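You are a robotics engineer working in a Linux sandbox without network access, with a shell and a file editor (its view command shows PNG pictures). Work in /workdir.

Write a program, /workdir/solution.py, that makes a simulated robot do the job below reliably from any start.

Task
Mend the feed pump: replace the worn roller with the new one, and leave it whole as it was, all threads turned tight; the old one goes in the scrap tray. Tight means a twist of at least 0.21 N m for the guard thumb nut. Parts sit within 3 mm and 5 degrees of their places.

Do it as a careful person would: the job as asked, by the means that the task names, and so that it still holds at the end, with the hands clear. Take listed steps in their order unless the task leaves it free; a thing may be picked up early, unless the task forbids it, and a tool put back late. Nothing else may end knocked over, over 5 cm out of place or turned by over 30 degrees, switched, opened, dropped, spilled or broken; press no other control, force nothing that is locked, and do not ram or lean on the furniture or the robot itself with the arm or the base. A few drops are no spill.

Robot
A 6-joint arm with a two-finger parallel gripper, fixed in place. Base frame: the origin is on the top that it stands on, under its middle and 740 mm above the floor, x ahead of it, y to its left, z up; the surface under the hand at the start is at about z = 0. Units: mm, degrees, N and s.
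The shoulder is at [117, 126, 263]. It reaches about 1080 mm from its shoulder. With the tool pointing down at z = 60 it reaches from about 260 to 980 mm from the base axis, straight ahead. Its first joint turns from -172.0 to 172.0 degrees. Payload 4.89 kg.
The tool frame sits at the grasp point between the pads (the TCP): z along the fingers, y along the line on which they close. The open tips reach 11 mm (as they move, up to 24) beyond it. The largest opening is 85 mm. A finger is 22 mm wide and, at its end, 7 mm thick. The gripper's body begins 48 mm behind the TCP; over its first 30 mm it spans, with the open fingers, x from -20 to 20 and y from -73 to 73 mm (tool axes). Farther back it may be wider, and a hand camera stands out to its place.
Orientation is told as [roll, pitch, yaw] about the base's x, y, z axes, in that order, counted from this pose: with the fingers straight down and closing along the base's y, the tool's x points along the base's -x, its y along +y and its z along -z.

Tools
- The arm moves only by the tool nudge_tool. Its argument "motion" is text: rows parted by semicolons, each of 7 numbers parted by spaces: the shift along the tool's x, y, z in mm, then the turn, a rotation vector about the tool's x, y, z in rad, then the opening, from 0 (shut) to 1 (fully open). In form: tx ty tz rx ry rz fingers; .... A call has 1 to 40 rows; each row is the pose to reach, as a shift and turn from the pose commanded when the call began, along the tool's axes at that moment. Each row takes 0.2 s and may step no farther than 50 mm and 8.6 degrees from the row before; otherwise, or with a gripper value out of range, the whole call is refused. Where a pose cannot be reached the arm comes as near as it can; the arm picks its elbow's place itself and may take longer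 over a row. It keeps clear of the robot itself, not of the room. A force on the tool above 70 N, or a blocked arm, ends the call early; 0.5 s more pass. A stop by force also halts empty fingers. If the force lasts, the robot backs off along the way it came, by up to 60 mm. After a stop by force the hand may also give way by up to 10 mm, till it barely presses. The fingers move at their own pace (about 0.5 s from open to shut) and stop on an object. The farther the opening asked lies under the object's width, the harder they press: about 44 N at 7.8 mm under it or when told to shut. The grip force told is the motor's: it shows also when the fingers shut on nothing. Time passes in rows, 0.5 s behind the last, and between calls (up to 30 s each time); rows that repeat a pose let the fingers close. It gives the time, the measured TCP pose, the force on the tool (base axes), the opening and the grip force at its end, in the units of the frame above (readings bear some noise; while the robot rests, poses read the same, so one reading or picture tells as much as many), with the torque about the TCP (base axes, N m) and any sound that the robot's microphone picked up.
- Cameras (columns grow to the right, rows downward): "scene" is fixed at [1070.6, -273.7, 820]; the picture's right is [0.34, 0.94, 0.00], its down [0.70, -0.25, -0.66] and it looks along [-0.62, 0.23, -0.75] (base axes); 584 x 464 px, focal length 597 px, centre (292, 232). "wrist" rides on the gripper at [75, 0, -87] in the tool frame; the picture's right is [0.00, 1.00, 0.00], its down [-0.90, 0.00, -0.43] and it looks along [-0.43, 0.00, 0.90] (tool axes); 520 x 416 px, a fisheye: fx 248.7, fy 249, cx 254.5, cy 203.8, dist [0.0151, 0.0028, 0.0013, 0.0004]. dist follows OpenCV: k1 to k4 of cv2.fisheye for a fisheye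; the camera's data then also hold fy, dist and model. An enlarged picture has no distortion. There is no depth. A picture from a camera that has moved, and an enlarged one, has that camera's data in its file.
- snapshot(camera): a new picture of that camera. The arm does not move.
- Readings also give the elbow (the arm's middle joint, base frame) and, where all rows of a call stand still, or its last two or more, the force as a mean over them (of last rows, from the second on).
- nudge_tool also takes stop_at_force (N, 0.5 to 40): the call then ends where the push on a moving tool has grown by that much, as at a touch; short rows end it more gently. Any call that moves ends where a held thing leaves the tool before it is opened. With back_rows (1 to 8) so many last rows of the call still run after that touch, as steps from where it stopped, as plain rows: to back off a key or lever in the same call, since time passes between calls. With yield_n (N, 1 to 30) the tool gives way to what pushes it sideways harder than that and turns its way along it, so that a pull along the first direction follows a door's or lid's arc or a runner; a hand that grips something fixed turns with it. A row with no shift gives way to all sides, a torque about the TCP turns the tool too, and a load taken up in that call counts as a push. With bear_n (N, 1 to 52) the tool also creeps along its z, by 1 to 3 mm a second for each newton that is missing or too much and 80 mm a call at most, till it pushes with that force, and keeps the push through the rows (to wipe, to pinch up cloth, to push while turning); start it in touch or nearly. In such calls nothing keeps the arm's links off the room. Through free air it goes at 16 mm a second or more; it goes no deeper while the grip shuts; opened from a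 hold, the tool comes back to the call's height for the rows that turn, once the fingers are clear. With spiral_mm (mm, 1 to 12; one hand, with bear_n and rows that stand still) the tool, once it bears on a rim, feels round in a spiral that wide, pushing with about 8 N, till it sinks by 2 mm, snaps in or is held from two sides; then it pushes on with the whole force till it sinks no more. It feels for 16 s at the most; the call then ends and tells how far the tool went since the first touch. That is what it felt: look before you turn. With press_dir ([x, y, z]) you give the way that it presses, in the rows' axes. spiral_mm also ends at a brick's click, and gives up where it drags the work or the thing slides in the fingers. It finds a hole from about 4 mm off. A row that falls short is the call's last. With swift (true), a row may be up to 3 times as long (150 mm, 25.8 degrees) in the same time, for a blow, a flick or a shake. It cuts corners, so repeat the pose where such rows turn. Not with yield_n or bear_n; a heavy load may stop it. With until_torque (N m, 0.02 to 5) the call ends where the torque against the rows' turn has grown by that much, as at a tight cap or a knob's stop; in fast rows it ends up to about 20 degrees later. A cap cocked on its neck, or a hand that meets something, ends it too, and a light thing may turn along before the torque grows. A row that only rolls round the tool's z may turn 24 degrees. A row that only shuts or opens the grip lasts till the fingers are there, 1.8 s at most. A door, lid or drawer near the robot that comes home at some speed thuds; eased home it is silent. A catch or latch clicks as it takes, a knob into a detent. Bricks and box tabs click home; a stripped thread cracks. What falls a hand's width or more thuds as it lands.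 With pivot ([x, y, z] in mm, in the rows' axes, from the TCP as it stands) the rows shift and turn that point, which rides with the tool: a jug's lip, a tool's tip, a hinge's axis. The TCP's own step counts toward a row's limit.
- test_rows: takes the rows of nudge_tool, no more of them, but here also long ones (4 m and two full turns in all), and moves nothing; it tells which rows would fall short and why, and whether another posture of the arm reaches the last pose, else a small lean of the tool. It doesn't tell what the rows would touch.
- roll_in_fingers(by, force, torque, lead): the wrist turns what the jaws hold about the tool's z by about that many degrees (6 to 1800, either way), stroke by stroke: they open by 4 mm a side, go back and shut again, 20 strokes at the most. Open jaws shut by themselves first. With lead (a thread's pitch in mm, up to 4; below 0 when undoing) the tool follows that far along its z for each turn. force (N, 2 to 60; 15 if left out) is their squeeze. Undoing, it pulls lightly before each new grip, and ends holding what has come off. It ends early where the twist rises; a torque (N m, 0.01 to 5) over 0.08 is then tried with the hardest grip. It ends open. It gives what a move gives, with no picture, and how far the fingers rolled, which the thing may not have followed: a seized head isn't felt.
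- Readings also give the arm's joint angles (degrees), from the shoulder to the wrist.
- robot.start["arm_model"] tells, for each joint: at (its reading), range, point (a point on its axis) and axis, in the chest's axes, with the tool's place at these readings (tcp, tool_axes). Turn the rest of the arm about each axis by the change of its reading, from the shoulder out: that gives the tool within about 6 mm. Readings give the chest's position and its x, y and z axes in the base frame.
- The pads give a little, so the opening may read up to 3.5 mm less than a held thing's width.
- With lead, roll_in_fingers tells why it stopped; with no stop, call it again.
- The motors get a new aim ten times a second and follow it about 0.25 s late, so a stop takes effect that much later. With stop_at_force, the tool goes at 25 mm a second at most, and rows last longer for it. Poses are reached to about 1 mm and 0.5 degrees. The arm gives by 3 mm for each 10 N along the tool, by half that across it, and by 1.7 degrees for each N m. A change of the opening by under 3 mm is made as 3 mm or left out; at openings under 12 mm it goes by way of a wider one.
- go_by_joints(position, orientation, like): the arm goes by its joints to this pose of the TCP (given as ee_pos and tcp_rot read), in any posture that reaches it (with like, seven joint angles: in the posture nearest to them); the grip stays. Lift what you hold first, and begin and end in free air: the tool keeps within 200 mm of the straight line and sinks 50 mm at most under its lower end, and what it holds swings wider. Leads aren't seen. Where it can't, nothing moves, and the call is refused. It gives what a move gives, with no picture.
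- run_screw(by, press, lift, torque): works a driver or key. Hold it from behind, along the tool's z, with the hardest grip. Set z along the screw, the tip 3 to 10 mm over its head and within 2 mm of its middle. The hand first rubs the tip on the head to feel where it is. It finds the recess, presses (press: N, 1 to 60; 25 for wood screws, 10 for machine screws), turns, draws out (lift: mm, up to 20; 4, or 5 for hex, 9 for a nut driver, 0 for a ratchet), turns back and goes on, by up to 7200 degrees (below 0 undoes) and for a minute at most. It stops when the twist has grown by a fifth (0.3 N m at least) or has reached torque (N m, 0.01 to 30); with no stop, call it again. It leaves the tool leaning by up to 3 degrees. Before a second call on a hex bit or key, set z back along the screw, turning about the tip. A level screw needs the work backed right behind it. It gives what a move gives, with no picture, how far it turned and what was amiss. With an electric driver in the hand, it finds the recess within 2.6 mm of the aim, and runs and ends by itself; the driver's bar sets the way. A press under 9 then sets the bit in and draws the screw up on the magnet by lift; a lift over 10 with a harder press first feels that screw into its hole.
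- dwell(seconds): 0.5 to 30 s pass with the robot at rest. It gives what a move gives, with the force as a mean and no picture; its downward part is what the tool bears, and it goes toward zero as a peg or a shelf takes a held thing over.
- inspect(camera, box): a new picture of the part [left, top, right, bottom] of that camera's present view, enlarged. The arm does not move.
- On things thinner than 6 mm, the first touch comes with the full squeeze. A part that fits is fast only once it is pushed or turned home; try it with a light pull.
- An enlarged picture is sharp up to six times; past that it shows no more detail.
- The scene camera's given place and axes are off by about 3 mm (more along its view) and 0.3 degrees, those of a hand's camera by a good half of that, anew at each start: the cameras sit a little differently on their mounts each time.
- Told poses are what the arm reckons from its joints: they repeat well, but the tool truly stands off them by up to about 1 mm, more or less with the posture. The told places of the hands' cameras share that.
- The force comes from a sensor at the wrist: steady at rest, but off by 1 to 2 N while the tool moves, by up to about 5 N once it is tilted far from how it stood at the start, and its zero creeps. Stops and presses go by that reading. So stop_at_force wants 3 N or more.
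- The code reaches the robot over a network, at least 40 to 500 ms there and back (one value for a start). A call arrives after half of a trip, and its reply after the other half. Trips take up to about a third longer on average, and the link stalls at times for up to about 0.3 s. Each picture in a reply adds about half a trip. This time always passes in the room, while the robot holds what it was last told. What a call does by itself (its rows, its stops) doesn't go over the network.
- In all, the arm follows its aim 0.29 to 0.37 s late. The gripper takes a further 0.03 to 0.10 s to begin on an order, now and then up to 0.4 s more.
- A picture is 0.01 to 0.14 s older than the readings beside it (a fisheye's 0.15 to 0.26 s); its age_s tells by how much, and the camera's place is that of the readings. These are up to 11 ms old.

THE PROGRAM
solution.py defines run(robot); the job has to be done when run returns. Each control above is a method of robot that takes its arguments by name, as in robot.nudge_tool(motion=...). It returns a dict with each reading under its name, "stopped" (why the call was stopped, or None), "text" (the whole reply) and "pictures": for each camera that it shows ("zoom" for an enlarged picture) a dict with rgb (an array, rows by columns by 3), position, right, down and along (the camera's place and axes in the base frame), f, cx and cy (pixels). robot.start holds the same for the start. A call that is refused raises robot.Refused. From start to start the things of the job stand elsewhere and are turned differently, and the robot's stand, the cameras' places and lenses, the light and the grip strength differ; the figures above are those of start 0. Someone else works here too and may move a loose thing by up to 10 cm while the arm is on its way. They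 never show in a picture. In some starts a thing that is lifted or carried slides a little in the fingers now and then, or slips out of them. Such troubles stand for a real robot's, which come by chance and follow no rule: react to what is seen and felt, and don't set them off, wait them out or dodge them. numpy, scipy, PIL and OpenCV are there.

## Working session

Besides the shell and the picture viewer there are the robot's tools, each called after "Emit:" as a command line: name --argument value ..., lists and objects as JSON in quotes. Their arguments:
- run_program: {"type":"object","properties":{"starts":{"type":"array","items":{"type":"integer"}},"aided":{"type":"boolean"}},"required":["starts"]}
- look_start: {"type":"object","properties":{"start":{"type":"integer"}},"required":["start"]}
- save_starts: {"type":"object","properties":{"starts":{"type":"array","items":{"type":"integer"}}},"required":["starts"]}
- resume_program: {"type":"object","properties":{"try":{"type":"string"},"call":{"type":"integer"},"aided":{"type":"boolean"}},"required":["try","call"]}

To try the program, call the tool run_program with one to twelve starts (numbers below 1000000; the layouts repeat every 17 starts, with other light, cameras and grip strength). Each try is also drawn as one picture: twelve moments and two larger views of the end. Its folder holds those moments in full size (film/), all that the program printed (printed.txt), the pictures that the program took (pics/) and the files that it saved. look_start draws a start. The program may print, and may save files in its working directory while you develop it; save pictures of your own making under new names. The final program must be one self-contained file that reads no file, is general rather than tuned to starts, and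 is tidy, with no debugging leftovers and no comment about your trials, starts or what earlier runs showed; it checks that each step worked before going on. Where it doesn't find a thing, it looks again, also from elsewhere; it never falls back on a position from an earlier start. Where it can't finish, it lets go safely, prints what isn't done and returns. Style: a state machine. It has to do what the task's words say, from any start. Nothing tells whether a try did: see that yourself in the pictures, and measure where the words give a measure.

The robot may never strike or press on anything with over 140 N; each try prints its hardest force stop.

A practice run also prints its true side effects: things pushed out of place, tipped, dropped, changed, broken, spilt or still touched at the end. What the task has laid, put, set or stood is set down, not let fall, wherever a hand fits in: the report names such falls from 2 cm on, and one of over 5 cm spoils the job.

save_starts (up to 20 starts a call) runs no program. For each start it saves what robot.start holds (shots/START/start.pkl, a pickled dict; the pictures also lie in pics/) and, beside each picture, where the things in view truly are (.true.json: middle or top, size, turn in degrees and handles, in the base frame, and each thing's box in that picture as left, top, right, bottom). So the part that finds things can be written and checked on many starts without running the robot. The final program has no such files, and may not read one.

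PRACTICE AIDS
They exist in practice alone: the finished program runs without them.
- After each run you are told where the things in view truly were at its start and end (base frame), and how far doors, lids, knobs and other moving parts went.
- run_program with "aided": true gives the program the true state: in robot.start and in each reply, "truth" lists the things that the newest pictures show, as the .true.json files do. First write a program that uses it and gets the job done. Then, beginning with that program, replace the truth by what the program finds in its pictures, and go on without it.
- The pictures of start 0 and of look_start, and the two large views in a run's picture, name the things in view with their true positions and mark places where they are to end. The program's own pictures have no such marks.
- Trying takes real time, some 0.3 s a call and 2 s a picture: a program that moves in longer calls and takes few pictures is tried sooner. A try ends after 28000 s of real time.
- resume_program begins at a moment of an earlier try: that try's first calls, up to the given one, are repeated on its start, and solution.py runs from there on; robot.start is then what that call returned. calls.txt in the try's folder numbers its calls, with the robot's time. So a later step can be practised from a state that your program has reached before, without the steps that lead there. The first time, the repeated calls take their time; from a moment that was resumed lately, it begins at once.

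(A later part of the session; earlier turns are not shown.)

```bash
cd /workdir; cat src/c_view.py src/d_things.py
```

```text
# ---------------------------------------------------------------- pictures

class View:
    """A picture with its camera.

    For the hand camera, the socket is its place in the tool frame and the mount its
    error there: a shift and a turn in its own axes.
    """

    def __init__(self, picture, reading, socket=None, mount=np.zeros(6)):
        self.rgb = np.asarray(picture["rgb"], np.float32)
        self.height, self.width = self.rgb.shape[:2]
        self.told_axes = np.array([picture["right"], picture["down"], picture["along"]], float)
        self.focal = np.array([picture["f"], picture.get("fy", picture["f"])], float)
        self.centre = np.array([picture["cx"], picture["cy"]], float) - 0.5
        self.fisheye = picture["dist"] if picture.get("model") == "fisheye" else None
        self.tool = tool_pose(reading)
        self.on_hand = socket is not None
        self.told_eye = apply(self.tool, socket) if self.on_hand else np.array(picture["position"], float)
        self.remount(mount)
        red, green, blue = cv2.split(cv2.GaussianBlur(self.rgb, (0, 0), 0.8))
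        self.channels = cv2.merge([(red + green + blue) / 3, 3 * green - 1.5 * (red + blue), 1.5 * (blue - red)])
        self.clear = self._clear_part(reading["gripper_width"])

    def remount(self, mount):
        self.eye = self.told_eye + self.told_axes.T @ mount[:3]
        self.axes = Rotation.from_rotvec(mount[3:]).as_matrix().T @ self.told_axes

    def _clear_part(self, opening):
        """The pixels that show the room, not the hand or the lens's rim."""
        clear = np.ones((self.height, self.width), np.uint8)
        if self.on_hand:
            for piece in hand_pieces(opening):
                clear[self.cover([apply(self.tool, piece)])] = 0
            margin = int(1.0 + self.focal[0] / 130)
            clear = cv2.erode(clear, np.ones((2 * margin + 1, 2 * margin + 1), np.uint8))
        if self.fisheye is not None:
            rows, columns = np.indices(clear.shape)
            clear[np.hypot(columns - self.centre[0], rows - self.centre[1]) > 1.05 * self.focal[0]] = 0
        return clear.astype(bool)

    def project(self, points):
        local = (np.asarray(points, float) - self.eye) @ self.axes.T
        if self.fisheye is None:
            scale = 1 / np.maximum(local[..., 2], 1.0)
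        else:
            radius = np.maximum(np.hypot(local[..., 0], local[..., 1]), 1e-9)
            angle = np.arctan2(radius, local[..., 2])
            scale = angle * np.polyval([*self.fisheye[::-1], 1], np.minimum(angle, 1.5) ** 2) / radius
        return self.centre + self.focal * local[..., :2] * scale[..., None]

    def pixels_per_mm(self, point):
        return self.focal[0] / np.linalg.norm(point - self.eye)

    def read(self, image, pixels, outside=0):
        """The image's values at these pixels."""
        pixels = np.rint(pixels).astype(int)
        u, v = pixels[..., 0], pixels[..., 1]
        values = image[np.clip(v, 0, self.height - 1), np.clip(u, 0, self.width - 1)]
        values[(u < 0) | (u >= self.width) | (v < 0) | (v >= self.height)] = outside
        return values

    def cover(self, pieces):
        """The pixels that convex pieces cover."""
        mask = np.zeros((self.height, self.width), np.uint8)
        for points in pieces:
            if self.fisheye is not None and len(points) <= 300:
                corners = points[ConvexHull(points).simplices]
                points = np.vstack([points, corners.mean(axis=1)])
            pixels = np.clip(self.project(points), -4000, 4000)
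            cv2.fillConvexPoly(mask, cv2.convexHull(np.rint(pixels * 8).astype(np.int32)), 1, shift=3)
        return mask.astype(bool)

    def hide(self, solids, m):
        """Leave out what a thing covers."""
        self.clear &= ~grown(self.cover([apply(m, s.points) for s in solids]), 4)

    def colours(self):
        """Masks of the colours that matter here; the green mat sets the white balance."""
        red, green, blue = cv2.split(np.log(cv2.GaussianBlur(self.rgb, (0, 0), 1.0) + 8))
        greenness, blueness, light = green - (red + blue) / 2, blue - red, (red + green + blue) / 3
        sample = self.clear & (greenness > 0.13)
        if sample.sum() < 200:
            sample = self.clear
        greenness += 0.19 - np.median(greenness[sample])
        blueness += 0.11 - np.median(blueness[sample])
        mat = (greenness > 0.11) & (np.abs(blueness - 0.11) < 0.2)
        share = cv2.blur(mat.astype(np.float32), (41, 41))
        light -= np.where(share > 0.05, cv2.blur(light * mat, (41, 41)) / (share + 1e-6), np.median(light[sample]))
        plain = ~mat & (np.abs(blueness) < 0.25)
        masks = {"mat": mat, "blue": ~mat & (blueness > 0.24), "red": (blueness < -0.4) & (greenness < -0.15),
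                 "brown": (blueness < -0.35) & (greenness >= -0.15), "dark": plain & (light < -0.25),
                 "white": plain & (light > -0.25)}
        return {name: mask & self.clear for name, mask in masks.items()}


def grown(mask, by):
    disc = cv2.getStructuringElement(cv2.MORPH_ELLIPSE, (2 * by + 1, 2 * by + 1))
    return cv2.dilate(mask.astype(np.uint8), disc).astype(bool)


# ---------------------------------------------------------------- fitting outlines

class Outline:
    """Points along the visible outline of a thing in a view, with their outward normals."""

    def __init__(self, view, solids, m, spacing=3.0):
        self.view = view
        hulls = []
        for solid in solids:
            points = apply(m, solid.points)
            pixels = view.project(points)
            order = cv2.convexHull(pixels.astype(np.float32), returnPoints=False).ravel()
            hulls.append((points[order], pixels[order]))
        points, normals, owners = [], [], []
        for k, (corners, pixels) in enumerate(hulls):
            if solids[k].shade is None:
                continue
            corners, pixels = np.vstack([corners, corners[:1]]), np.vstack([pixels, pixels[:1]])
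            way = np.concatenate([[0], np.cumsum(np.linalg.norm(np.diff(pixels, axis=0), axis=1))])
            marks = np.arange(spacing / 2, way[-1], max(spacing, way[-1] / 200))
            side = np.searchsorted(way, marks) - 1
            share = ((marks - way[side]) / (way[side + 1] - way[side]))[:, None]
            along = corners[side + 1] - corners[side]
            on_edge = corners[side] + share * along
            tangent = view.project(on_edge + 0.01 * along) - view.project(on_edge)
            points.append(on_edge)
            normals.append(tangent[:, ::-1] * (1, -1) / np.linalg.norm(tangent, axis=1, keepdims=True))
            owners.append(np.full(len(marks), k))
        points, normals, owners = np.vstack(points), np.vstack(normals), np.concatenate(owners)
        pixels = view.project(points)
        keep = np.ones(len(points), bool)
        groups = np.array([s.group for s in solids])
        back = np.linalg.inv(m)
        eye, local = apply(back, view.eye), apply(back, points)
        for k, solid in enumerate(solids):
            low, high = hulls[k][1].min(axis=0) - 2, hulls[k][1].max(axis=0) + 2
            near = keep & (owners != k) & (pixels > low).all(axis=1) & (pixels < high).all(axis=1)
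            kin = near & (groups[owners] == solid.group)
            if kin.any():
                keep[kin] = ~within(hulls[k][1], pixels[kin] + 1.5 * normals[kin])
            if solid.opaque and (near & ~kin).any():
                keep[near & ~kin] = ~solid.blocks(eye, local[near & ~kin])
        self.total = int(keep.sum())
        keep &= view.read(view.clear, pixels - 2 * normals) & view.read(view.clear, pixels + 2 * normals)
        self.points, self.pixels, self.normals = points[keep], pixels[keep], normals[keep]
        self.groups = groups[owners[keep]]
        self.shades = np.array([solids[k].shade for k in owners[keep]], np.float32).reshape(-1, 3)

    def slopes(self):
        """How each point moves in the picture as it moves in the room (n x 2 x 3)."""
        return np.stack([self.view.project(self.points + 0.01 * e) - self.pixels for e in np.eye(3)], axis=2) * 100

    def contrast(self, change, brightness):
        """The strength of the changes (n x m x 3) that go the way expected at each point."""
        shades = self.shades[:, None, :]
        change = np.where(shades == 0, np.abs(change), np.maximum(change * shades, 0))
        return np.linalg.norm(change, axis=2) / (brightness + 25)

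    def nearest_edges(self, reach):
        """For each point: how far along its normal the best edge lies, and how strong it is."""
        steps = np.arange(-reach - 1.5, reach + 1.6, 0.5)
        tangents = self.normals[:, ::-1] * (1, -1)
        profile = 0
        for aside in (-1, 0, 1):
            at = (self.pixels + aside * tangents)[:, None, :] + steps[None, :, None] * self.normals[:, None, :]
            profile = profile + cv2.remap(self.view.channels, at.astype(np.float32), None, cv2.INTER_LINEAR,
                                          borderMode=cv2.BORDER_REPLICATE) / 3
        strength = self.contrast((profile[:, 4:] - profile[:, :-4]) / 2, profile[:, :, 0].mean(axis=1)[:, None])
        steps, middle = steps[3:-3], strength[:, 1:-1]
        peaks = (middle >= strength[:, :-2]) & (middle > strength[:, 2:])
        best = np.argmax(peaks * np.sqrt(middle) * np.exp(-0.5 * (steps / (0.7 * reach)) ** 2), axis=1)
        rows = np.arange(len(best))
        before, top, after = strength[rows, best], strength[rows, best + 1], strength[rows, best + 2]
        offset = steps[best] + 0.25 * (before - after) / np.minimum(before - 2 * top + after, -1e-9)
        found = peaks[rows, best]
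        return np.where(found, offset, 0), top * found


def within(polygon, pixels):
    sides = np.roll(polygon, -1, axis=0) - polygon
    to_point = pixels[:, None, :] - polygon
    return (sides[:, 0] * to_point[..., 1] - sides[:, 1] * to_point[..., 0] >= 0).all(axis=1)


def search(view, solids, m, reach, yaws=(0,)):
    """Slide and turn a thing on its level till its outline lies best on the picture's edges."""
    scale = view.pixels_per_mm(m[:3, 3])
    step = max(1.0 / scale, reach / 14)
    soft = cv2.GaussianBlur(view.channels, (0, 0), max(0.6 * step * scale, 0.5))
    along_u, along_v = (cv2.Sobel(soft, cv2.CV_32F, *d, scale=step * scale / 8) for d in ((1, 0), (0, 1)))
    level = cv2.GaussianBlur(soft[..., 0], (0, 0), 4)
    ticks = np.arange(-round(reach / step), round(reach / step) + 1) * step
    shifts = np.array([(x, y) for x in ticks for y in ticks])
    best = (-1.0, m)
    for yaw in yaws:
        trial = pose(m[:3, 3], turn("z", yaw) @ m[:3, :3])
        line = Outline(view, solids, trial, spacing=max(2.0, 2 * step * scale))
        if len(line.points) < 8:
            continue
        at = line.pixels[:, None, :] + np.einsum("nij,mj->nmi", line.slopes()[:, :, :2], shifts)
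        change = (view.read(along_u, at) * line.normals[:, None, :1]
                  + view.read(along_v, at) * line.normals[:, None, 1:])
        strength = line.contrast(change, view.read(level, at)) * view.read(view.clear, at)
        score = np.tanh(strength / 0.15).mean(axis=0)
        k = int(score.argmax())
        if score[k] > best[0]:
            best = (float(score[k]), shifted(trial, (*shifts[k], 0)))
    return best[1]


# How far a fit may be expected to move a pose: x, y, z in mm, then turns about them in degrees.
LEVEL = (5, 5, 0, 0, 0, 5)
MOUNT_PLAY = (2.5, 2.5, 2.5, 0.25, 0.25, 0.25)


class Fit:
    """A thing's pose, refined till its outline lies on the edges in all views.

    The match is the share of the outline that lies on an edge. With a mount given,
    the hand camera's error is fitted as well.
    """

    def __init__(self, views, solids, m, play=LEVEL, mount=None, reaches=(4, 3, 2, 2)):
        units = np.tile([1, 1, 1] + [math.pi / 180] * 3, 2)
        spread = np.concatenate([play, MOUNT_PLAY if mount is not None else np.zeros(6)]) * units
        moved = np.concatenate([np.zeros(6), mount if mount is not None else np.zeros(6)])
        self.match, self.seen, self.by_group = 0.0, 0.0, {}
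        for reach in reaches:
            lines = [Outline(view, solids, m) for view in views]
            total = sum(line.total for line in lines)
            lines = [line for line in lines if len(line.points)]
            if sum(len(line.points) for line in lines) < 8:
                self.match = 0.0
                break
            offset, strength = map(np.concatenate, zip(*(line.nearest_edges(reach) for line in lines)))
            jacobian = np.vstack([self._jacobian(line, m) for line in lines]) * spread
            prior = np.divide(moved, spread, out=np.zeros(12), where=spread > 0)
            trust, step = np.clip(strength / 0.06 - 0.2, 0, 1), np.zeros(12)
            for width in (reach, reach / 2, reach / 3, reach / 3):
                weight = 0.5 * trust / (1 + ((offset - jacobian @ step) / width) ** 2) ** 2
                step = np.linalg.solve(jacobian.T * weight @ jacobian + np.eye(12),
                                       jacobian.T @ (weight * offset) - prior)
            self.misfit = offset - jacobian @ step
            step = step * spread
            moved += step
            m = pose(m[:3, 3] + step[:3], Rotation.from_rotvec(step[3:6]).as_matrix() @ m[:3, :3])
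            if mount is not None:
                for view in views:
                    view.remount(moved[6:])
            good = (np.abs(self.misfit) < 1.2) & (strength > 0.025)
            groups = np.concatenate([line.groups for line in lines])
            self.match, self.seen = float(good.mean()), len(good) / total
            self.by_group = {g: float(good[groups == g].mean()) for g in set(groups)}
        self.pose, self.mount = m, moved[6:]

    @staticmethod
    def _jacobian(line, m):
        pull = np.einsum("ni,nij->nj", line.normals, line.slopes())
        view = line.view
        return np.hstack([pull, np.cross(line.points - m[:3, 3], pull), -pull @ view.axes.T,
                          -np.cross(line.points - view.eye, pull) @ view.axes.T])


# ---------------------------------------------------------------- the things

LEANS = (-34.0, 62.0)  # how far the tool can lean near the bench: camera down, camera up


class Thing:
    """Something on the bench: its shape, how to spot it, and where it was last seen."""

    def __init__(self, name, solids, colour, area, period):
        self.name, self.solids, self.colour, self.area = name, solids, colour, area
        self.period = period  # it looks the same when turned this far; 0 for round things
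        self.pose = None
        self.points = np.vstack([s.points for s in solids])
        self.points = self.points[ConvexHull(self.points).vertices]
        self.radius = float(np.hypot(self.points[:, 0], self.points[:, 1]).max())
        self.height = float(self.points[:, 2].max())

    def pieces(self, m=None):
        return [apply(self.pose if m is None else m, s.points) for s in self.solids]

    def lowest(self, m):
        return float(apply(m, self.points)[:, 2].min())


class Part(Thing):
    """A thing that is taken off the pump or put on it."""

    def __init__(self, name, solids, colour, area, period, *, width, grip, yaws, depth, travel, rights, seat=None):
        super().__init__(name, solids, colour, area, period)
        self.width = width  # between the fingers
        self.grip = grip  # the heights between which the fingers can take it
        self.yaws = yaws  # of the tool on it
        self.grip_height = self.height - depth + tip_reach(width)  # of the TCP over its foot, in a plain hold
        self.travel = travel  # how far the pins or studs reach over its foot
        self.rights = rights  # the tilt from which it falls back on its foot
        self.seat = seat  # its pose in the pump's frame
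        self.fitted = True
        self.opening = width + 14

    def plain_holds(self, yaws=None):
        """Tool poses, in the part's frame, from straight above."""
        return np.array([pointing_down((0, 0, self.grip_height), yaw) for yaw in yaws or self.yaws])

    def leaning_holds(self):
        """Tool poses, in the part's frame, that lean about the line on which the fingers close."""
        rim, holds = hand_rim(self.width), []
        for lean in range(-180, 180, 6):
            for aside, deep in ((0, 9), (0, 6), (4, 5), (-4, 5), (0, 3), (6, 2), (-6, 2)):
                hold = pointing_down((0, 0, sum(self.grip) / 2), 0, lean)
                hold = hold @ pose((aside, 0, deep - tip_reach(self.width)))
                points = apply(hold, rim)
                near = points[np.hypot(points[:, 0], points[:, 1]) < self.radius + 3]
                rest = self.rest(hold)
                if rest and (self.radius < self.width or near[:, 2].min(initial=99) > self.grip[0] + 1):
                    holds.append((hold, min(deep, 11 - abs(aside)) * 2 - abs(rest[0]) / 2))
        return (np.array([flat(0, 0, 0, yaw) @ hold for hold, _ in holds for yaw in self.yaws]),
                np.repeat([worth for _, worth in holds], len(self.yaws)))

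    def rest(self, hold):
        """How to set the part down from a hold: its tilt, and the tool's pose with the part at the origin."""
        hold = flat(0, 0, 0, -yaw_of(hold)) @ hold
        tilts = sorted(range(-self.rights, self.rights + 1, 5), key=abs) + [-90, 90] * (self.period == 0)
        for tilt in tilts:
            tilted = pose(rotation=turn("y", tilt))
            tool = shifted(tilted @ hold, -self.lowest(tilted) * UP)
            lean = math.degrees(math.atan2(tool[2, 0], -tool[2, 2]))
            if LEANS[0] <= lean <= LEANS[1] and apply(tool, hand_rim(self.width))[:, 2].min() > 1.5:
                return tilt, tool
        return None

    def underside(self, m):
        """Points along the rim of its footprint and across it, just over the bench."""
        points = apply(m, self.points)[:, :2]
        rim = points[ConvexHull(points).vertices]
        rim = np.vstack([rim, rim[:1]])
        way = np.concatenate([[0], np.cumsum(np.linalg.norm(np.diff(rim, axis=0), axis=1))])
        marks = np.linspace(0, way[-1], max(12, int(way[-1] / 12)), endpoint=False)
        rim = np.column_stack([np.interp(marks, way, rim[:, 0]), np.interp(marks, way, rim[:, 1]), 0 * marks + 2])
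        return np.vstack([rim, (rim[::3] + rim.mean(axis=0)) / 2])


def make_parts():
    any_way = tuple(range(0, 360, 15))
    nuts = [Part("thumb nut %d" % (k + 1), NUT, "dark", (300, 1500), 0, width=29, grip=(5, 16), yaws=any_way,
                 depth=13, travel=STUD_TOP - NUT_Z, rights=15, seat=flat(*stud, NUT_Z))
            for k, stud in enumerate(STUDS)]
    guard = Part("guard", GUARD, "dark", (250, 1500), 180, width=14, grip=(8, 25), yaws=(0, 180),
                 depth=14, travel=STUD_TOP - GUARD_Z, rights=40, seat=flat(0, 0, GUARD_Z))
    spider = Part("spider", SPIDER, "red", (450, 2200), 120, width=18, grip=(7, 22), yaws=(-90, 30, 150),
                  depth=11.5, travel=PIN_TOP - SPIDER_Z, rights=45, seat=flat(0, 0, SPIDER_Z))
    worn, new = (Part(name, solids, colour, (120, 1100), 0, width=20, grip=(0, 26), yaws=any_way,
                      depth=12, travel=PIN_TOP - ROLLER_Z, rights=10)
                 for name, solids, colour in (("worn roller", WORN_ROLLER, "brown"),
                                              ("new roller", NEW_ROLLER, "white")))
    new.fitted = False
    return nuts, guard, spider, worn, new


# ---------------------------------------------------------------- the bench

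class Bench:
    """A map of the bench from above: where the mat is bare, and how high things stand."""

    CELL = 3.0
    CORNER = np.array([-150.0, -1050.0])
    SHAPE = (700, 420)
    TALL = 300.0

    def __init__(self):
        rows, columns = np.indices(self.SHAPE)
        self.places = self.CORNER + self.CELL * np.stack([columns, rows], axis=2)
        self.bare = np.zeros(self.SHAPE, bool)
        self.taken = np.zeros(self.SHAPE, bool)

    @classmethod
    def cells(cls, points):
        cells = np.rint((np.asarray(points)[..., :2] - cls.CORNER) / cls.CELL).astype(int)
        return np.clip(cells[..., 1], 0, cls.SHAPE[0] - 1), np.clip(cells[..., 0], 0, cls.SHAPE[1] - 1)

    @classmethod
    def distance(cls, mask):
        """How far each place is from a region; negative inside it."""
        outside, inside = (cv2.distanceTransform(m.astype(np.uint8), cv2.DIST_L2, 5) for m in (~mask, mask))
        return (np.minimum(outside, 999) - np.minimum(inside, 999)) * cls.CELL

    def pixels(self, view, z):
        return view.project(np.dstack([self.places, np.full(self.SHAPE, z)]))

    def footprint(self, points):
        corners = cv2.convexHull(np.column_stack(self.cells(points)[::-1]).astype(np.int32))
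        return cv2.fillConvexPoly(np.zeros(self.SHAPE, np.uint8), corners, 1).astype(bool)

    @staticmethod
    def covered(view, things):
        pieces = [piece for thing in things for piece in thing.pieces()]
        return grown(view.cover(pieces), 2 if view.on_hand else 5)

    def observe(self, views, things, around=None):
        """Enter what these views show, over all the bench or only around one place."""
        bare, other = np.zeros(self.SHAPE, bool), np.zeros(self.SHAPE, bool)
        for view in views:
            mat, pixels = view.colours()["mat"], self.pixels(view, 0)
            bare |= view.read(mat, pixels)
            other |= view.read(view.clear & ~mat & ~self.covered(view, things), pixels)
        if around is None:
            self.bare, self.taken = bare, other & ~bare
        else:
            seen = (bare | other) & (np.linalg.norm(self.places - around[:2], axis=2) < 110)
            self.bare[seen], self.taken[seen] = bare[seen], ~bare[seen]

    def top(self):
        """The bench top: the hull of the mat that was seen."""
        pieces, count = ndimage.label(ndimage.binary_opening(self.bare, iterations=3))
        if not count:
            raise Trouble("the bench is not in view")
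        sizes = np.bincount(pieces.ravel())[1:]
        return self.footprint(self.places[np.isin(pieces, 1 + np.flatnonzero(sizes > 0.2 * sizes.max()))])

    def blobs(self, view, thing, known, z):
        """Places (x, y, yaw) that show a patch of a thing's colour and size, with mat around it."""
        colours, pixels = view.colours(), self.pixels(view, z)
        hidden = self.covered(view, known) | ~view.clear
        patch = view.read(colours[thing.colour] & ~hidden, pixels)
        mat, hidden = view.read(colours["mat"], pixels), view.read(hidden, pixels, outside=True)
        labels, _ = ndimage.label(ndimage.binary_closing(patch, iterations=1 + int(thing.radius > 100)))
        found = []
        for k, box in enumerate(ndimage.find_objects(labels), 1):
            box = tuple(slice(max(s.start - 8, 0), s.stop + 8) for s in box)
            blob = labels[box] == k
            if not thing.area[0] <= blob.sum() * self.CELL ** 2 <= thing.area[1]:
                continue
            filled = ndimage.binary_fill_holes(blob)
            ring = grown(filled, 7) & ~grown(filled, 2) & ~hidden[box]
            share = mat[box][ring].sum() / (ring.sum() + 1)
            if share > 0.35 or thing.name == "guard":
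                (x, y), _, yaw = cv2.minAreaRect(self.places[box][blob].astype(np.float32))
                found.append((share, (x, y, yaw)))
        return [place for _, place in sorted(found, reverse=True)]

    def heights(self, things):
        """How high things stand on the bench; whatever is big and unknown counts as tall."""
        strange = ndimage.binary_opening(self.taken & ndimage.binary_erosion(self.top(), iterations=4))
        labels, _ = ndimage.label(strange)
        heights = np.where(np.bincount(labels.ravel())[labels] * self.CELL ** 2 > 3000, self.TALL, 30.0) * strange
        heights[np.linalg.norm(self.places, axis=2) < 180] = 100
        for thing in things:
            for piece in thing.pieces():
                heights = np.maximum(heights, self.footprint(piece) * piece[:, 2].max())
        return heights


class Room:
    """How far each place is from anything that stands higher than some level."""

    def __init__(self, heights):
        self.heights = np.rint(heights)
        self.levels = np.unique(self.heights)
        self.maps = np.array([Bench.distance(self.heights > z) for z in self.levels])

    def beside(self, points):
        """The least room beside a body's points (... x n x 3); negative where it would not fit."""
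        level = np.searchsorted(self.levels, points[..., 2] - 1, side="right") - 1
        return np.where(level < 0, -99, self.maps[(level, *Bench.cells(points))]).min(axis=-1)
```

```bash
cd /workdir; cat src/e_arm.py src/f_worker.py
```

```text
# ---------------------------------------------------------------- the arm

class Dropped(Trouble):
    """The held part has left the fingers."""


WRIST_LIMIT = 162.0
ROWS_PER_CALL = 40


class Arm:
    """Moves the tool along rows of absolute poses and takes the pictures."""

    def __init__(self, robot):
        self.robot, self.reading = robot, robot.start
        self.aim = self.tool
        self.opening = min(self.width, FULL_OPENING)
        self.mount = np.zeros(6)
        picture = robot.start["pictures"]["wrist"]
        self.socket = apply(np.linalg.inv(self.tool), picture["position"])
        self.lens = View(picture, robot.start, self.socket)
        model = robot.start["arm_model"]
        self.foot = np.add(robot.start["chest position"], model["point"][0])[:2]
        self.sidestep = float(np.dot(model["axis"][1], np.subtract(model["tcp"], model["point"][0])))
        self.wrist_zero = self.wrist - self.swing(self.tool) + yaw_of(self.tool)

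    @property
    def tool(self):
        return tool_pose(self.reading)

    @property
    def wrist(self):
        return self.reading["joint angles"][-1]

    @property
    def twist(self):
        return self.reading["ft_torque"][2]

    @property
    def width(self):
        return self.reading["gripper_width"]

    # ---- what a pose, or each of several, asks of the arm

    def swing(self, m):
        """The angle of the first joint."""
        out = m[..., :2, 3] - 240 * m[..., :2, 2] - self.foot
        aside = np.clip(self.sidestep / np.linalg.norm(out, axis=-1), -1, 1)
        return np.degrees(np.arctan2(out[..., 1], out[..., 0]) - np.arcsin(aside))

    def wrist_at(self, m):
        """The angle of the last joint."""
        return wrap(self.swing(m) - np.degrees(np.arctan2(-m[..., 0, 1], m[..., 1, 1])) + self.wrist_zero)

    def strain(self, m):
        """A cost that grows as the arm folds up tightly or has to turn its wrist far."""
        out = np.linalg.norm(m[..., :2, 3] - 200 * m[..., :2, 2] - self.foot, axis=-1)
        wrist = self.wrist_at(m)
        return (np.maximum(305 - 0.4 * np.maximum(m[..., 2, 3] - 30, 0) - out, 0) * 4 + np.maximum(out - 800, 0) / 2
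                + np.abs(wrist - self.wrist) / 50 + np.maximum(np.abs(wrist) - WRIST_LIMIT, 0) * 10)

    def wrist_room(self, room, m):
        """The room beside the housings of the wrist's joints."""
        angle = np.radians(self.swing(m))
        across = np.stack([-np.sin(angle), np.cos(angle), 0 * angle], axis=-1)
        link = np.cross(across, m[..., :3, 2])
        second = m[..., :3, 3] - 242 * m[..., :3, 2]
        first = second + 100 * link / np.linalg.norm(link, axis=-1, keepdims=True)
        return room.beside(np.stack([second, first, first - 127 * across], axis=-2) - 55 * UP) - 50

    def with_wrist(self, m, angle):
        """The same place, with the last joint at this angle."""
        return pose(m[:3, 3], turn("z", self.wrist_at(m) - angle) @ m[:3, :3])

    # ---- ways

    def spin(self, a, b):
        """The turn about the vertical from one pose to another, the way that the last joint can go."""
        short = wrap(yaw_of(b) - yaw_of(a))
        return short + 360 * round((self.wrist_at(a) - self.wrist_at(b) - short) / 360)

    def leg(self, a, b, step=48.0, spin=None, roll=23.0):
        """Poses along the straight way from a to b."""
        spin = self.spin(a, b) if spin is None else spin
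        way = b[:3, 3] - a[:3, 3]
        lean = Rotation.from_matrix(a[:3, :3].T @ turn("z", -spin) @ b[:3, :3]).as_rotvec()
        leaning = math.degrees(np.linalg.norm(lean))
        rolls_only = leaning < 0.01 and np.linalg.norm(way[:2]) < 0.01 and abs(way[2]) < 2 and tilt_of(a) > 179.99
        count = max(1, math.ceil(np.linalg.norm(way) / step),
                    math.ceil(abs(spin) / roll if rolls_only else (abs(spin) + leaning) / 8.4))
        return [pose(a[:3, 3] + way * t, turn("z", spin * t) @ a[:3, :3] @ Rotation.from_rotvec(lean * t).as_matrix())
                for t in np.arange(1, count + 1) / count]

    def route(self, target, height):
        """Poses that go up to a height, across and down to the target."""
        poses = [self.aim]
        if poses[-1][2, 3] < height - 1:
            poses += self.leg(poses[-1], at_height(poses[-1], height), spin=0)
            poses += poses[-1:]
        over = at_height(target, max(height, target[2, 3]))
        spin = self.spin(poses[-1], over)
        on_the_way = 8.0 * max(1, math.ceil(np.linalg.norm(over[:3, 3] - poses[-1][:3, 3]) / 48))
        if abs(spin) > on_the_way + 20 and tilt_of(poses[-1]) > 178:
            level = pointing_down(poses[-1][:3, 3], yaw_of(poses[-1]))
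            first = math.copysign(abs(spin) - on_the_way, spin)
            if abs(self.wrist_at(level) - first) < WRIST_LIMIT:
                poses += self.leg(poses[-1], level, spin=0)
                poses += self.leg(level, pointing_down(level[:3, 3], yaw_of(level) + first), spin=first)
        poses += self.leg(poses[-1], over)
        if target[2, 3] < over[2, 3] - 1:
            poses += poses[-1:] + self.leg(over, target, spin=0)
        return poses[1:]

    def motion(self, rows):
        """Rows of (pose, opening) as the text that the robot takes."""
        lines, last = [], np.zeros(3)
        for m, opening in rows:
            move = np.linalg.inv(self.aim) @ m
            vector = Rotation.from_matrix(move[:3, :3]).as_rotvec()
            if np.linalg.norm(vector - last) > math.pi:
                vector *= 1 - 2 * math.pi / np.linalg.norm(vector)
            last = vector
            lines.append(" ".join("%.5f" % v for v in (*move[:3, 3], *vector, opening / FULL_OPENING)))
        return "; ".join(lines)

    def reaches(self, poses):
        """Tell, without moving, whether the arm can go through these poses."""
        rows = [(m, self.opening) for m in poses[::-math.ceil(len(poses) / ROWS_PER_CALL)][::-1]]
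        return "fall short" not in self.robot.test_rows(motion=self.motion(rows))["text"]

    # ---- moving

    def follow(self, rows, **options):
        """Run rows of (pose, opening); tell why they were stopped, if they were."""
        for first in range(0, len(rows), ROWS_PER_CALL):
            batch = rows[first:first + ROWS_PER_CALL]
            self.reading = self.robot.nudge_tool(motion=self.motion(batch), **options)
            stopped = self.reading["stopped"] or ("out of reach" if "out of reach" in self.reading["text"] else None)
            if stopped:
                self._stopped_on(batch, stopped)
                return stopped
            self.aim, self.opening = batch[-1]
        return None

    def _stopped_on(self, batch, reason):
        """Work out the pose that is commanded after a stop."""
        way = batch[-1][0][:3, 3] - self.aim[:3, 3]
        if "on the row's line" in reason and np.linalg.norm(way) > 0.1:
            way /= np.linalg.norm(way)
            self.aim = shifted(self.aim, way * np.dot(self.tool[:3, 3] - self.aim[:3, 3], way))
        else:
            self.aim = self.tool
        self.opening = min(batch[::-1], key=lambda row: np.abs(row[0] - self.aim).sum())[1]

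    def check_grip(self, stopped=None):
        if self.opening == 0 and stopped and "as much as was asked" not in stopped:
            self.grip(0)
        if self.opening == 0 and self.width < 4:
            raise Dropped("the fingers are empty")

    def through(self, poses, opening=None):
        """Move through free air; it is trouble if the arm does not get there."""
        opening = self.opening if opening is None else opening
        stopped = self.follow([(m, opening) for m in poses + poses[-1:]])
        self.check_grip(stopped)
        if stopped:
            raise Trouble("the arm did not get there (%s)" % stopped)

    def move(self, target, opening=None):
        self.through(self.leg(self.aim, target), opening)

    def settle(self, target):
        """Go to a pose close by, and take out most of what the joints' play leaves of the error."""
        self.move(target)
        error = (target[:3, 3] - self.tool[:3, 3]) * (1, 1, 0)
        if np.linalg.norm(error) > 0.8:
            self.move(shifted(self.aim, 0.6 * error))

    def feel(self, shift, force, step=5.0):
        """Go straight on till the push has grown by this force; tell whether it did."""
        rows = [(m, self.opening) for m in self.leg(self.aim, shifted(self.aim, shift), step, spin=0)]
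        stopped = self.follow(rows, stop_at_force=force)
        self.check_grip(stopped)
        return bool(stopped)

    def grip(self, opening):
        self.follow([(self.aim, opening)])
        self.opening = opening

    # ---- pictures

    def snapshot(self):
        reply = self.robot.snapshot(camera="wrist")
        return View(reply["pictures"]["wrist"], self.reading, self.socket, self.mount)

    def close_up(self, points, margin):
        """An enlarged picture of these points from the hand camera."""
        lens = self.lens
        points = apply(lens.tool @ np.linalg.inv(self.tool), points)
        pixels = lens.project(points)
        low, high = pixels.min(axis=0), pixels.max(axis=0)
        half = np.clip((high - low).max() / 2 + margin * lens.pixels_per_mm(points.mean(axis=0)), 45, 150)
        middle = np.clip((low + high) / 2, half, (lens.width - half, lens.height - half))
        reply = self.robot.inspect(camera="wrist", box=[int(v) for v in (*(middle - half), *(middle + half))])
        return View(reply["pictures"]["zoom"], self.reading, self.socket, self.mount)


# ---------------------------------------------------------------- looking, planning and handling

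CARRY_Z = 192.0  # TCP height at which a held part clears the studs
HIGH_Z = 380.0  # TCP height over everything on the bench
GOOD_MATCH = 0.6


class Missing(Trouble):
    """A thing is not where it was last seen."""

    def __init__(self, thing):
        super().__init__("the %s is not where it was" % thing.name)
        self.thing = thing


class Worker:
    """What is known of the bench, and the skills that the steps of the job are made of."""

    def __init__(self, robot):
        self.robot, self.arm, self.bench = robot, Arm(robot), Bench()
        self.pump = Thing("pump", DRIVE, "blue", (9000, 50000), 360)
        self.pump.solids = DRIVE + [s for p in PINS for s in placed(NEW_ROLLER[:1], flat(*p, ROLLER_Z), seen=False)]
        self.tray = Thing("scrap tray", TRAY, "red", (5000, 22000), 180)
        self.nuts, self.guard, self.spider, self.worn, self.new = make_parts()
        self.parts = [*self.nuts, self.guard, self.spider, self.worn, self.new]
        self.part = None  # the part being worked on
        self.in_hand = None  # its pose in the tool frame, while it is held

    # ---- what is known

    def known(self, but=None):
        """The things whose places are known."""
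        for part in self.parts:
            if part.fitted:
                part.pose = None if self.pump.pose is None or part.seat is None else self.pump.pose @ part.seat
        return [t for t in (self.pump, self.tray, *self.parts) if t.pose is not None and t is not but]

    def room(self, but=None):
        return Room(self.bench.heights(self.known(but)))

    def shape_of(self, thing):
        """A thing's solids; for the pump, with the parts that are on it now."""
        if thing is not self.pump:
            return thing.solids
        solids = list(thing.solids)
        for part in self.parts:
            if part.fitted and part.seat is not None:
                solids += placed([s for s in part.solids if not s.group.startswith("mark")], part.seat)
        return [Solid(s.points, s.group, s.shade) if s.group == "plate" else s for s in solids]

    # ---- looking

    def without_held(self, view, see_through=False):
        if self.in_hand is not None:
            view.hide([s for s in self.part.solids if s.opaque or not see_through], self.arm.tool @ self.in_hand)
        return view

    def close_up(self, thing, m, margin=10.0):
        return self.without_held(self.arm.close_up(apply(m, thing.points), margin), see_through=True)

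    def measure(self, thing, view, m, reach, yaws=(0,)):
        """Fit a thing that stands near the pose m; None if it does not show there."""
        solids = self.shape_of(thing)
        far = m[2, 3] < view.eye[2] - 350
        play = (5, 5, 3 * far, 0, 0, 5 if thing.period or tilt_of(m) > 10 else 0)
        fit = Fit([view], solids, search(view, solids, m, reach, yaws), play)
        fit.pose = at_height(fit.pose, m[2, 3])
        good = fit.match > GOOD_MATCH and fit.seen > 0.25
        if good and isinstance(thing, Part):
            inside = view.cover([apply(fit.pose, s.points) for s in solids if s.opaque]) & view.clear
            good = inside.any() and view.colours()["mat"][inside].mean() < 0.3
        return fit if good else None

    def look_again(self, thing, reach=8.0):
        """Measure a thing from where the hand is."""
        turns = (-2, 0, 2) if thing.radius > 50 else (-8, -4, 0, 4, 8) if thing.period else (0,)
        fit = self.measure(thing, self.close_up(thing, thing.pose, reach + 4), thing.pose, reach, turns)
        if not fit:
            raise Missing(thing)
        thing.pose = fit.pose

    def look_around(self, place):
        """See that the pump and the tray have not been moved, and map the bench around a place."""
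        view = self.without_held(self.arm.snapshot())
        mat = view.colours()["mat"]
        for thing in (self.pump, self.tray):
            inside = ~grown(~view.cover(thing.pieces()[:1]), 3) & view.clear
            if inside.sum() > 400 and mat[inside].mean() > 0.15:
                raise Missing(thing)
        self.bench.observe([view], self.known(), around=place)

    def spot(self, thing, view):
        """Look for a thing in an overview that the hand camera has just taken."""
        level = DECK_Z if thing is self.pump else thing.height * 0.7
        for x, y, yaw in self.bench.blobs(view, thing, self.known(but=thing), level)[:4]:
            zoom = self.close_up(thing, flat(x, y, 0, yaw), 25)
            if thing.period == 120:
                tries = [(0, range(0, 120, 8))]
            elif thing.period:
                tries = [(yaw + quarter, range(-9, 10, 3)) for quarter in range(0, thing.period, 90)]
            else:
                tries = [(0, (0,))]
            fits = [self.measure(thing, zoom, flat(x, y, 0, yaw), 8 + thing.radius / 6, turns) for yaw, turns in tries]
            if any(fits):
                thing.pose = max(filter(None, fits), key=lambda fit: fit.match).pose
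                return True
        return False

    def overviews(self, middle):
        """Take the hand high over the bench, to one place after another, and yield what it sees."""
        arm, heading, out = self.arm, bearing(middle), float(np.linalg.norm(middle[:2]))
        for farther, aside in ((-40, 30), (-110, -170), (170, -30), (-150, 170), (120, 150), (120, -220)):
            place = turn("z", heading) @ (np.clip(out + farther, 350, 800), aside, HIGH_Z)
            arm.through(arm.route(pointing_down(place, heading), min(HIGH_Z, max(arm.aim[2, 3], 330))),
                        FULL_OPENING if self.in_hand is None else None)
            yield self.without_held(arm.snapshot())

    def watch_held(self):
        """Measure how the part sits in the fingers now: it may have slid."""
        part, tool = self.part, self.arm.tool
        expected = tool @ self.in_hand
        view = self.arm.close_up(apply(expected, part.points), 9)
        play, best = (2, 2, 2, 0, 0, 3 if part.period else 0), None
        for slide in (0, 3, 6, 9, -3):
            fit = Fit([view], part.solids, search(view, part.solids, shifted(expected, -slide * UP), 3), play,
                      reaches=(6, 4, 3, 2))
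            best = fit if best is None or fit.match > best.match else best
            if best.match > 0.75:
                break
        if best.match > 0.5:
            self.in_hand = np.linalg.inv(tool) @ best.pose
        return best.match > 0.5

    def held_plainly(self):
        """Tell whether the held part hangs straight and is deep enough in the fingers to be fitted."""
        return tilt_of(self.in_hand) > 176 and self.in_hand[2, 3] < self.part.grip_height + 6.5

    # ---- planning

    def way_to(self, target):
        """The way to a pose, high enough for what stands between."""
        line = np.linspace(self.arm.aim[:3, 3], target[:3, 3], 30)
        room = Bench.distance(self.bench.heights([]) >= Bench.TALL)[Bench.cells(line)].min()
        return self.arm.route(target, CARRY_Z if room > 40 else 330)

    def first_in_reach(self, tools, scores):
        """The best of these tool poses that the arm can go to."""
        for k in np.argsort(-scores)[:40]:
            if scores[k] > -500 and self.arm.reaches(self.way_to(tools[k])):
                return tools[k]
        return None

    def roomiest(self, tools, opening, room, worth=0.0):
        """The best of these tool poses: room for the hand and for its way in counts most."""
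        arm, rim = self.arm, hand_rim(opening)
        free = np.minimum(room.beside(apply(tools, np.vstack([rim, rim - (0, 0, 30)]))), arm.wrist_room(room, tools))
        lean = np.degrees(np.arccos(np.clip(-tools[:, 2, 2], -1, 1)))
        scores = worth + np.minimum(free, 25) + 3 * np.minimum(free, 6) - lean / 6 - arm.strain(tools)
        return self.first_in_reach(tools, scores - 1000 * ((free < 1) | (lean > LEANS[1])))

    def plan_grasp(self, part):
        """Where to take a part: from straight above if that can be done, else with a lean."""
        room, grasp = self.room(but=part), None
        if tilt_of(part.pose) < 4:
            across = (0, 180) if part is self.worn and part.fitted else None
            grasp = self.roomiest(part.pose @ part.plain_holds(across), part.opening, room)
        if grasp is None and not part.fitted:
            holds, worth = part.leaning_holds()
            grasp = self.roomiest(part.pose @ holds, part.opening, room, worth)
        if grasp is None:
            raise Trouble("the fingers cannot get at the %s" % part.name)
        return grasp

    def plan_parking(self, part):
        """A free place near the pump for the held part: the tool's pose there."""
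        arm, bench, pump = self.arm, self.bench, self.pump.pose[:3, 3]
        rest = part.rest(np.linalg.inv(self.in_hand))
        level = rest[1] if rest else pointing_down((0, 0, self.in_hand[2, 3]), 0)
        body = part.underside(level @ self.in_hand)
        rim = np.vstack([apply(level, hand_rim(part.opening)), body])
        room, from_edge = self.room(but=part), Bench.distance(~bench.top())
        places = bench.places[::4, ::4][bench.bare[::4, ::4]]
        out, from_pump = np.linalg.norm(places - arm.foot, axis=1), np.linalg.norm(places - pump[:2], axis=1)
        usable = (out > 320) & (out < 780) & (from_pump < 420) & (room.maps[0][Bench.cells(places)] > 15)
        places, from_pump = places[usable], from_pump[usable]
        line = np.linspace(places, np.tile(pump[:2], (len(places), 1)), 12, axis=1)
        detour = np.maximum(60 - Bench.distance(room.heights >= Bench.TALL)[Bench.cells(line)].min(axis=1), 0)
        tools, scores = [], []
        for yaw in range(0, 360, 15):
            frames = np.tile(flat(0, 0, 0, yaw), (len(places), 1, 1))
            frames[:, :2, 3] = places
            tool = frames @ level
            free = np.minimum(room.beside(apply(frames, rim)), arm.wrist_room(room, tool))
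            edge = from_edge[Bench.cells(apply(frames, body))].min(axis=1)
            score = (np.minimum(free, 30) + 3 * np.minimum(free, 10) + np.minimum(edge, 90) / 5
                     + 2 * np.minimum(edge, 30) - from_pump / 25 - detour / 5 - arm.strain(tool)
                     - 20 * (np.abs(arm.wrist_at(tool)) > WRIST_LIMIT - 20) - 1000 * (np.minimum(free, edge) < 4))
            best = np.argsort(-score)[:3]
            tools += list(tool[best])
            scores += list(score[best])
        place = self.first_in_reach(tools, np.array(scores)) if tools else None
        if place is None:
            raise Trouble("there is no room for the %s" % part.name)
        return place

    # ---- handling

    def reach_for(self, part, grasp):
        """Bring the open fingers round a part, measuring it on the way."""
        arm, hold = self.arm, np.linalg.inv(part.pose) @ grasp
        lean = math.degrees(math.atan2(grasp[2, 0], -grasp[2, 2]))
        over = pointing_down((*part.pose[:2, 3], max(CARRY_Z, grasp[2, 3] + 50)), yaw_of(grasp), np.clip(lean, 0, 25))
        arm.through(self.way_to(over), part.opening)
        if part.fitted:
            self.look_again(self.pump)
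            self.known()
        else:
            self.look_around(part.pose[:3, 3])
            self.look_again(part, 14)
        short = part.height - part.grip_height + 30 if abs(lean) < 1 else 30
        back = pose((0, 0, -short))
        arm.through(arm.route(part.pose @ hold @ back, over[2, 3]))
        self.look_again(part, 4)
        arm.settle(part.pose @ hold @ back)
        if arm.feel(arm.aim[:3, 2] * short, 6):
            arm.move(arm.aim @ back)
            raise Trouble("the fingers met something on the way to the %s" % part.name)

    def take_hold(self, part):
        """Shut the fingers on the part and note how it sits in them."""
        arm = self.arm
        arm.grip(0)
        if abs(arm.width - part.width) > 3:
            arm.move(arm.aim, part.opening)
            arm.move(arm.aim @ pose((0, 0, -30)))
            raise Trouble("the fingers did not close on the %s" % part.name)
        self.in_hand = np.linalg.inv(arm.tool) @ part.pose
        self.in_hand[1, 3] = 0

    def let_go(self):
        part, arm = self.part, self.arm
        part.pose = arm.tool @ self.in_hand
        arm.grip(part.opening - 2)
        self.in_hand = None
        arm.move(shifted(arm.aim, 30 * UP))

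    def set_down(self, level):
        """Lower the held part till it stands on a top at this level, and let go."""
        arm, part = self.arm, self.part
        self.watch_held()
        arm.move(shifted(arm.aim, (level + 12 - part.lowest(arm.tool @ self.in_hand)) * UP))
        for _ in range(3):
            if not arm.feel((level - 5 - part.lowest(arm.tool @ self.in_hand)) * UP, 4, step=2.5):
                raise Trouble("the %s found nothing to stand on" % part.name)
            if part.lowest(arm.tool @ self.in_hand) < level + 2:
                break
            self.watch_held()
            if part.lowest(arm.tool @ self.in_hand) < level + 2:
                break
        self.let_go()
        if tilt_of(part.pose) < part.rights + 5:
            part.pose = flat(*part.pose[:2, 3], level, yaw_of(part.pose))
        part.pose = shifted(part.pose, (level - part.lowest(part.pose)) * UP)
```

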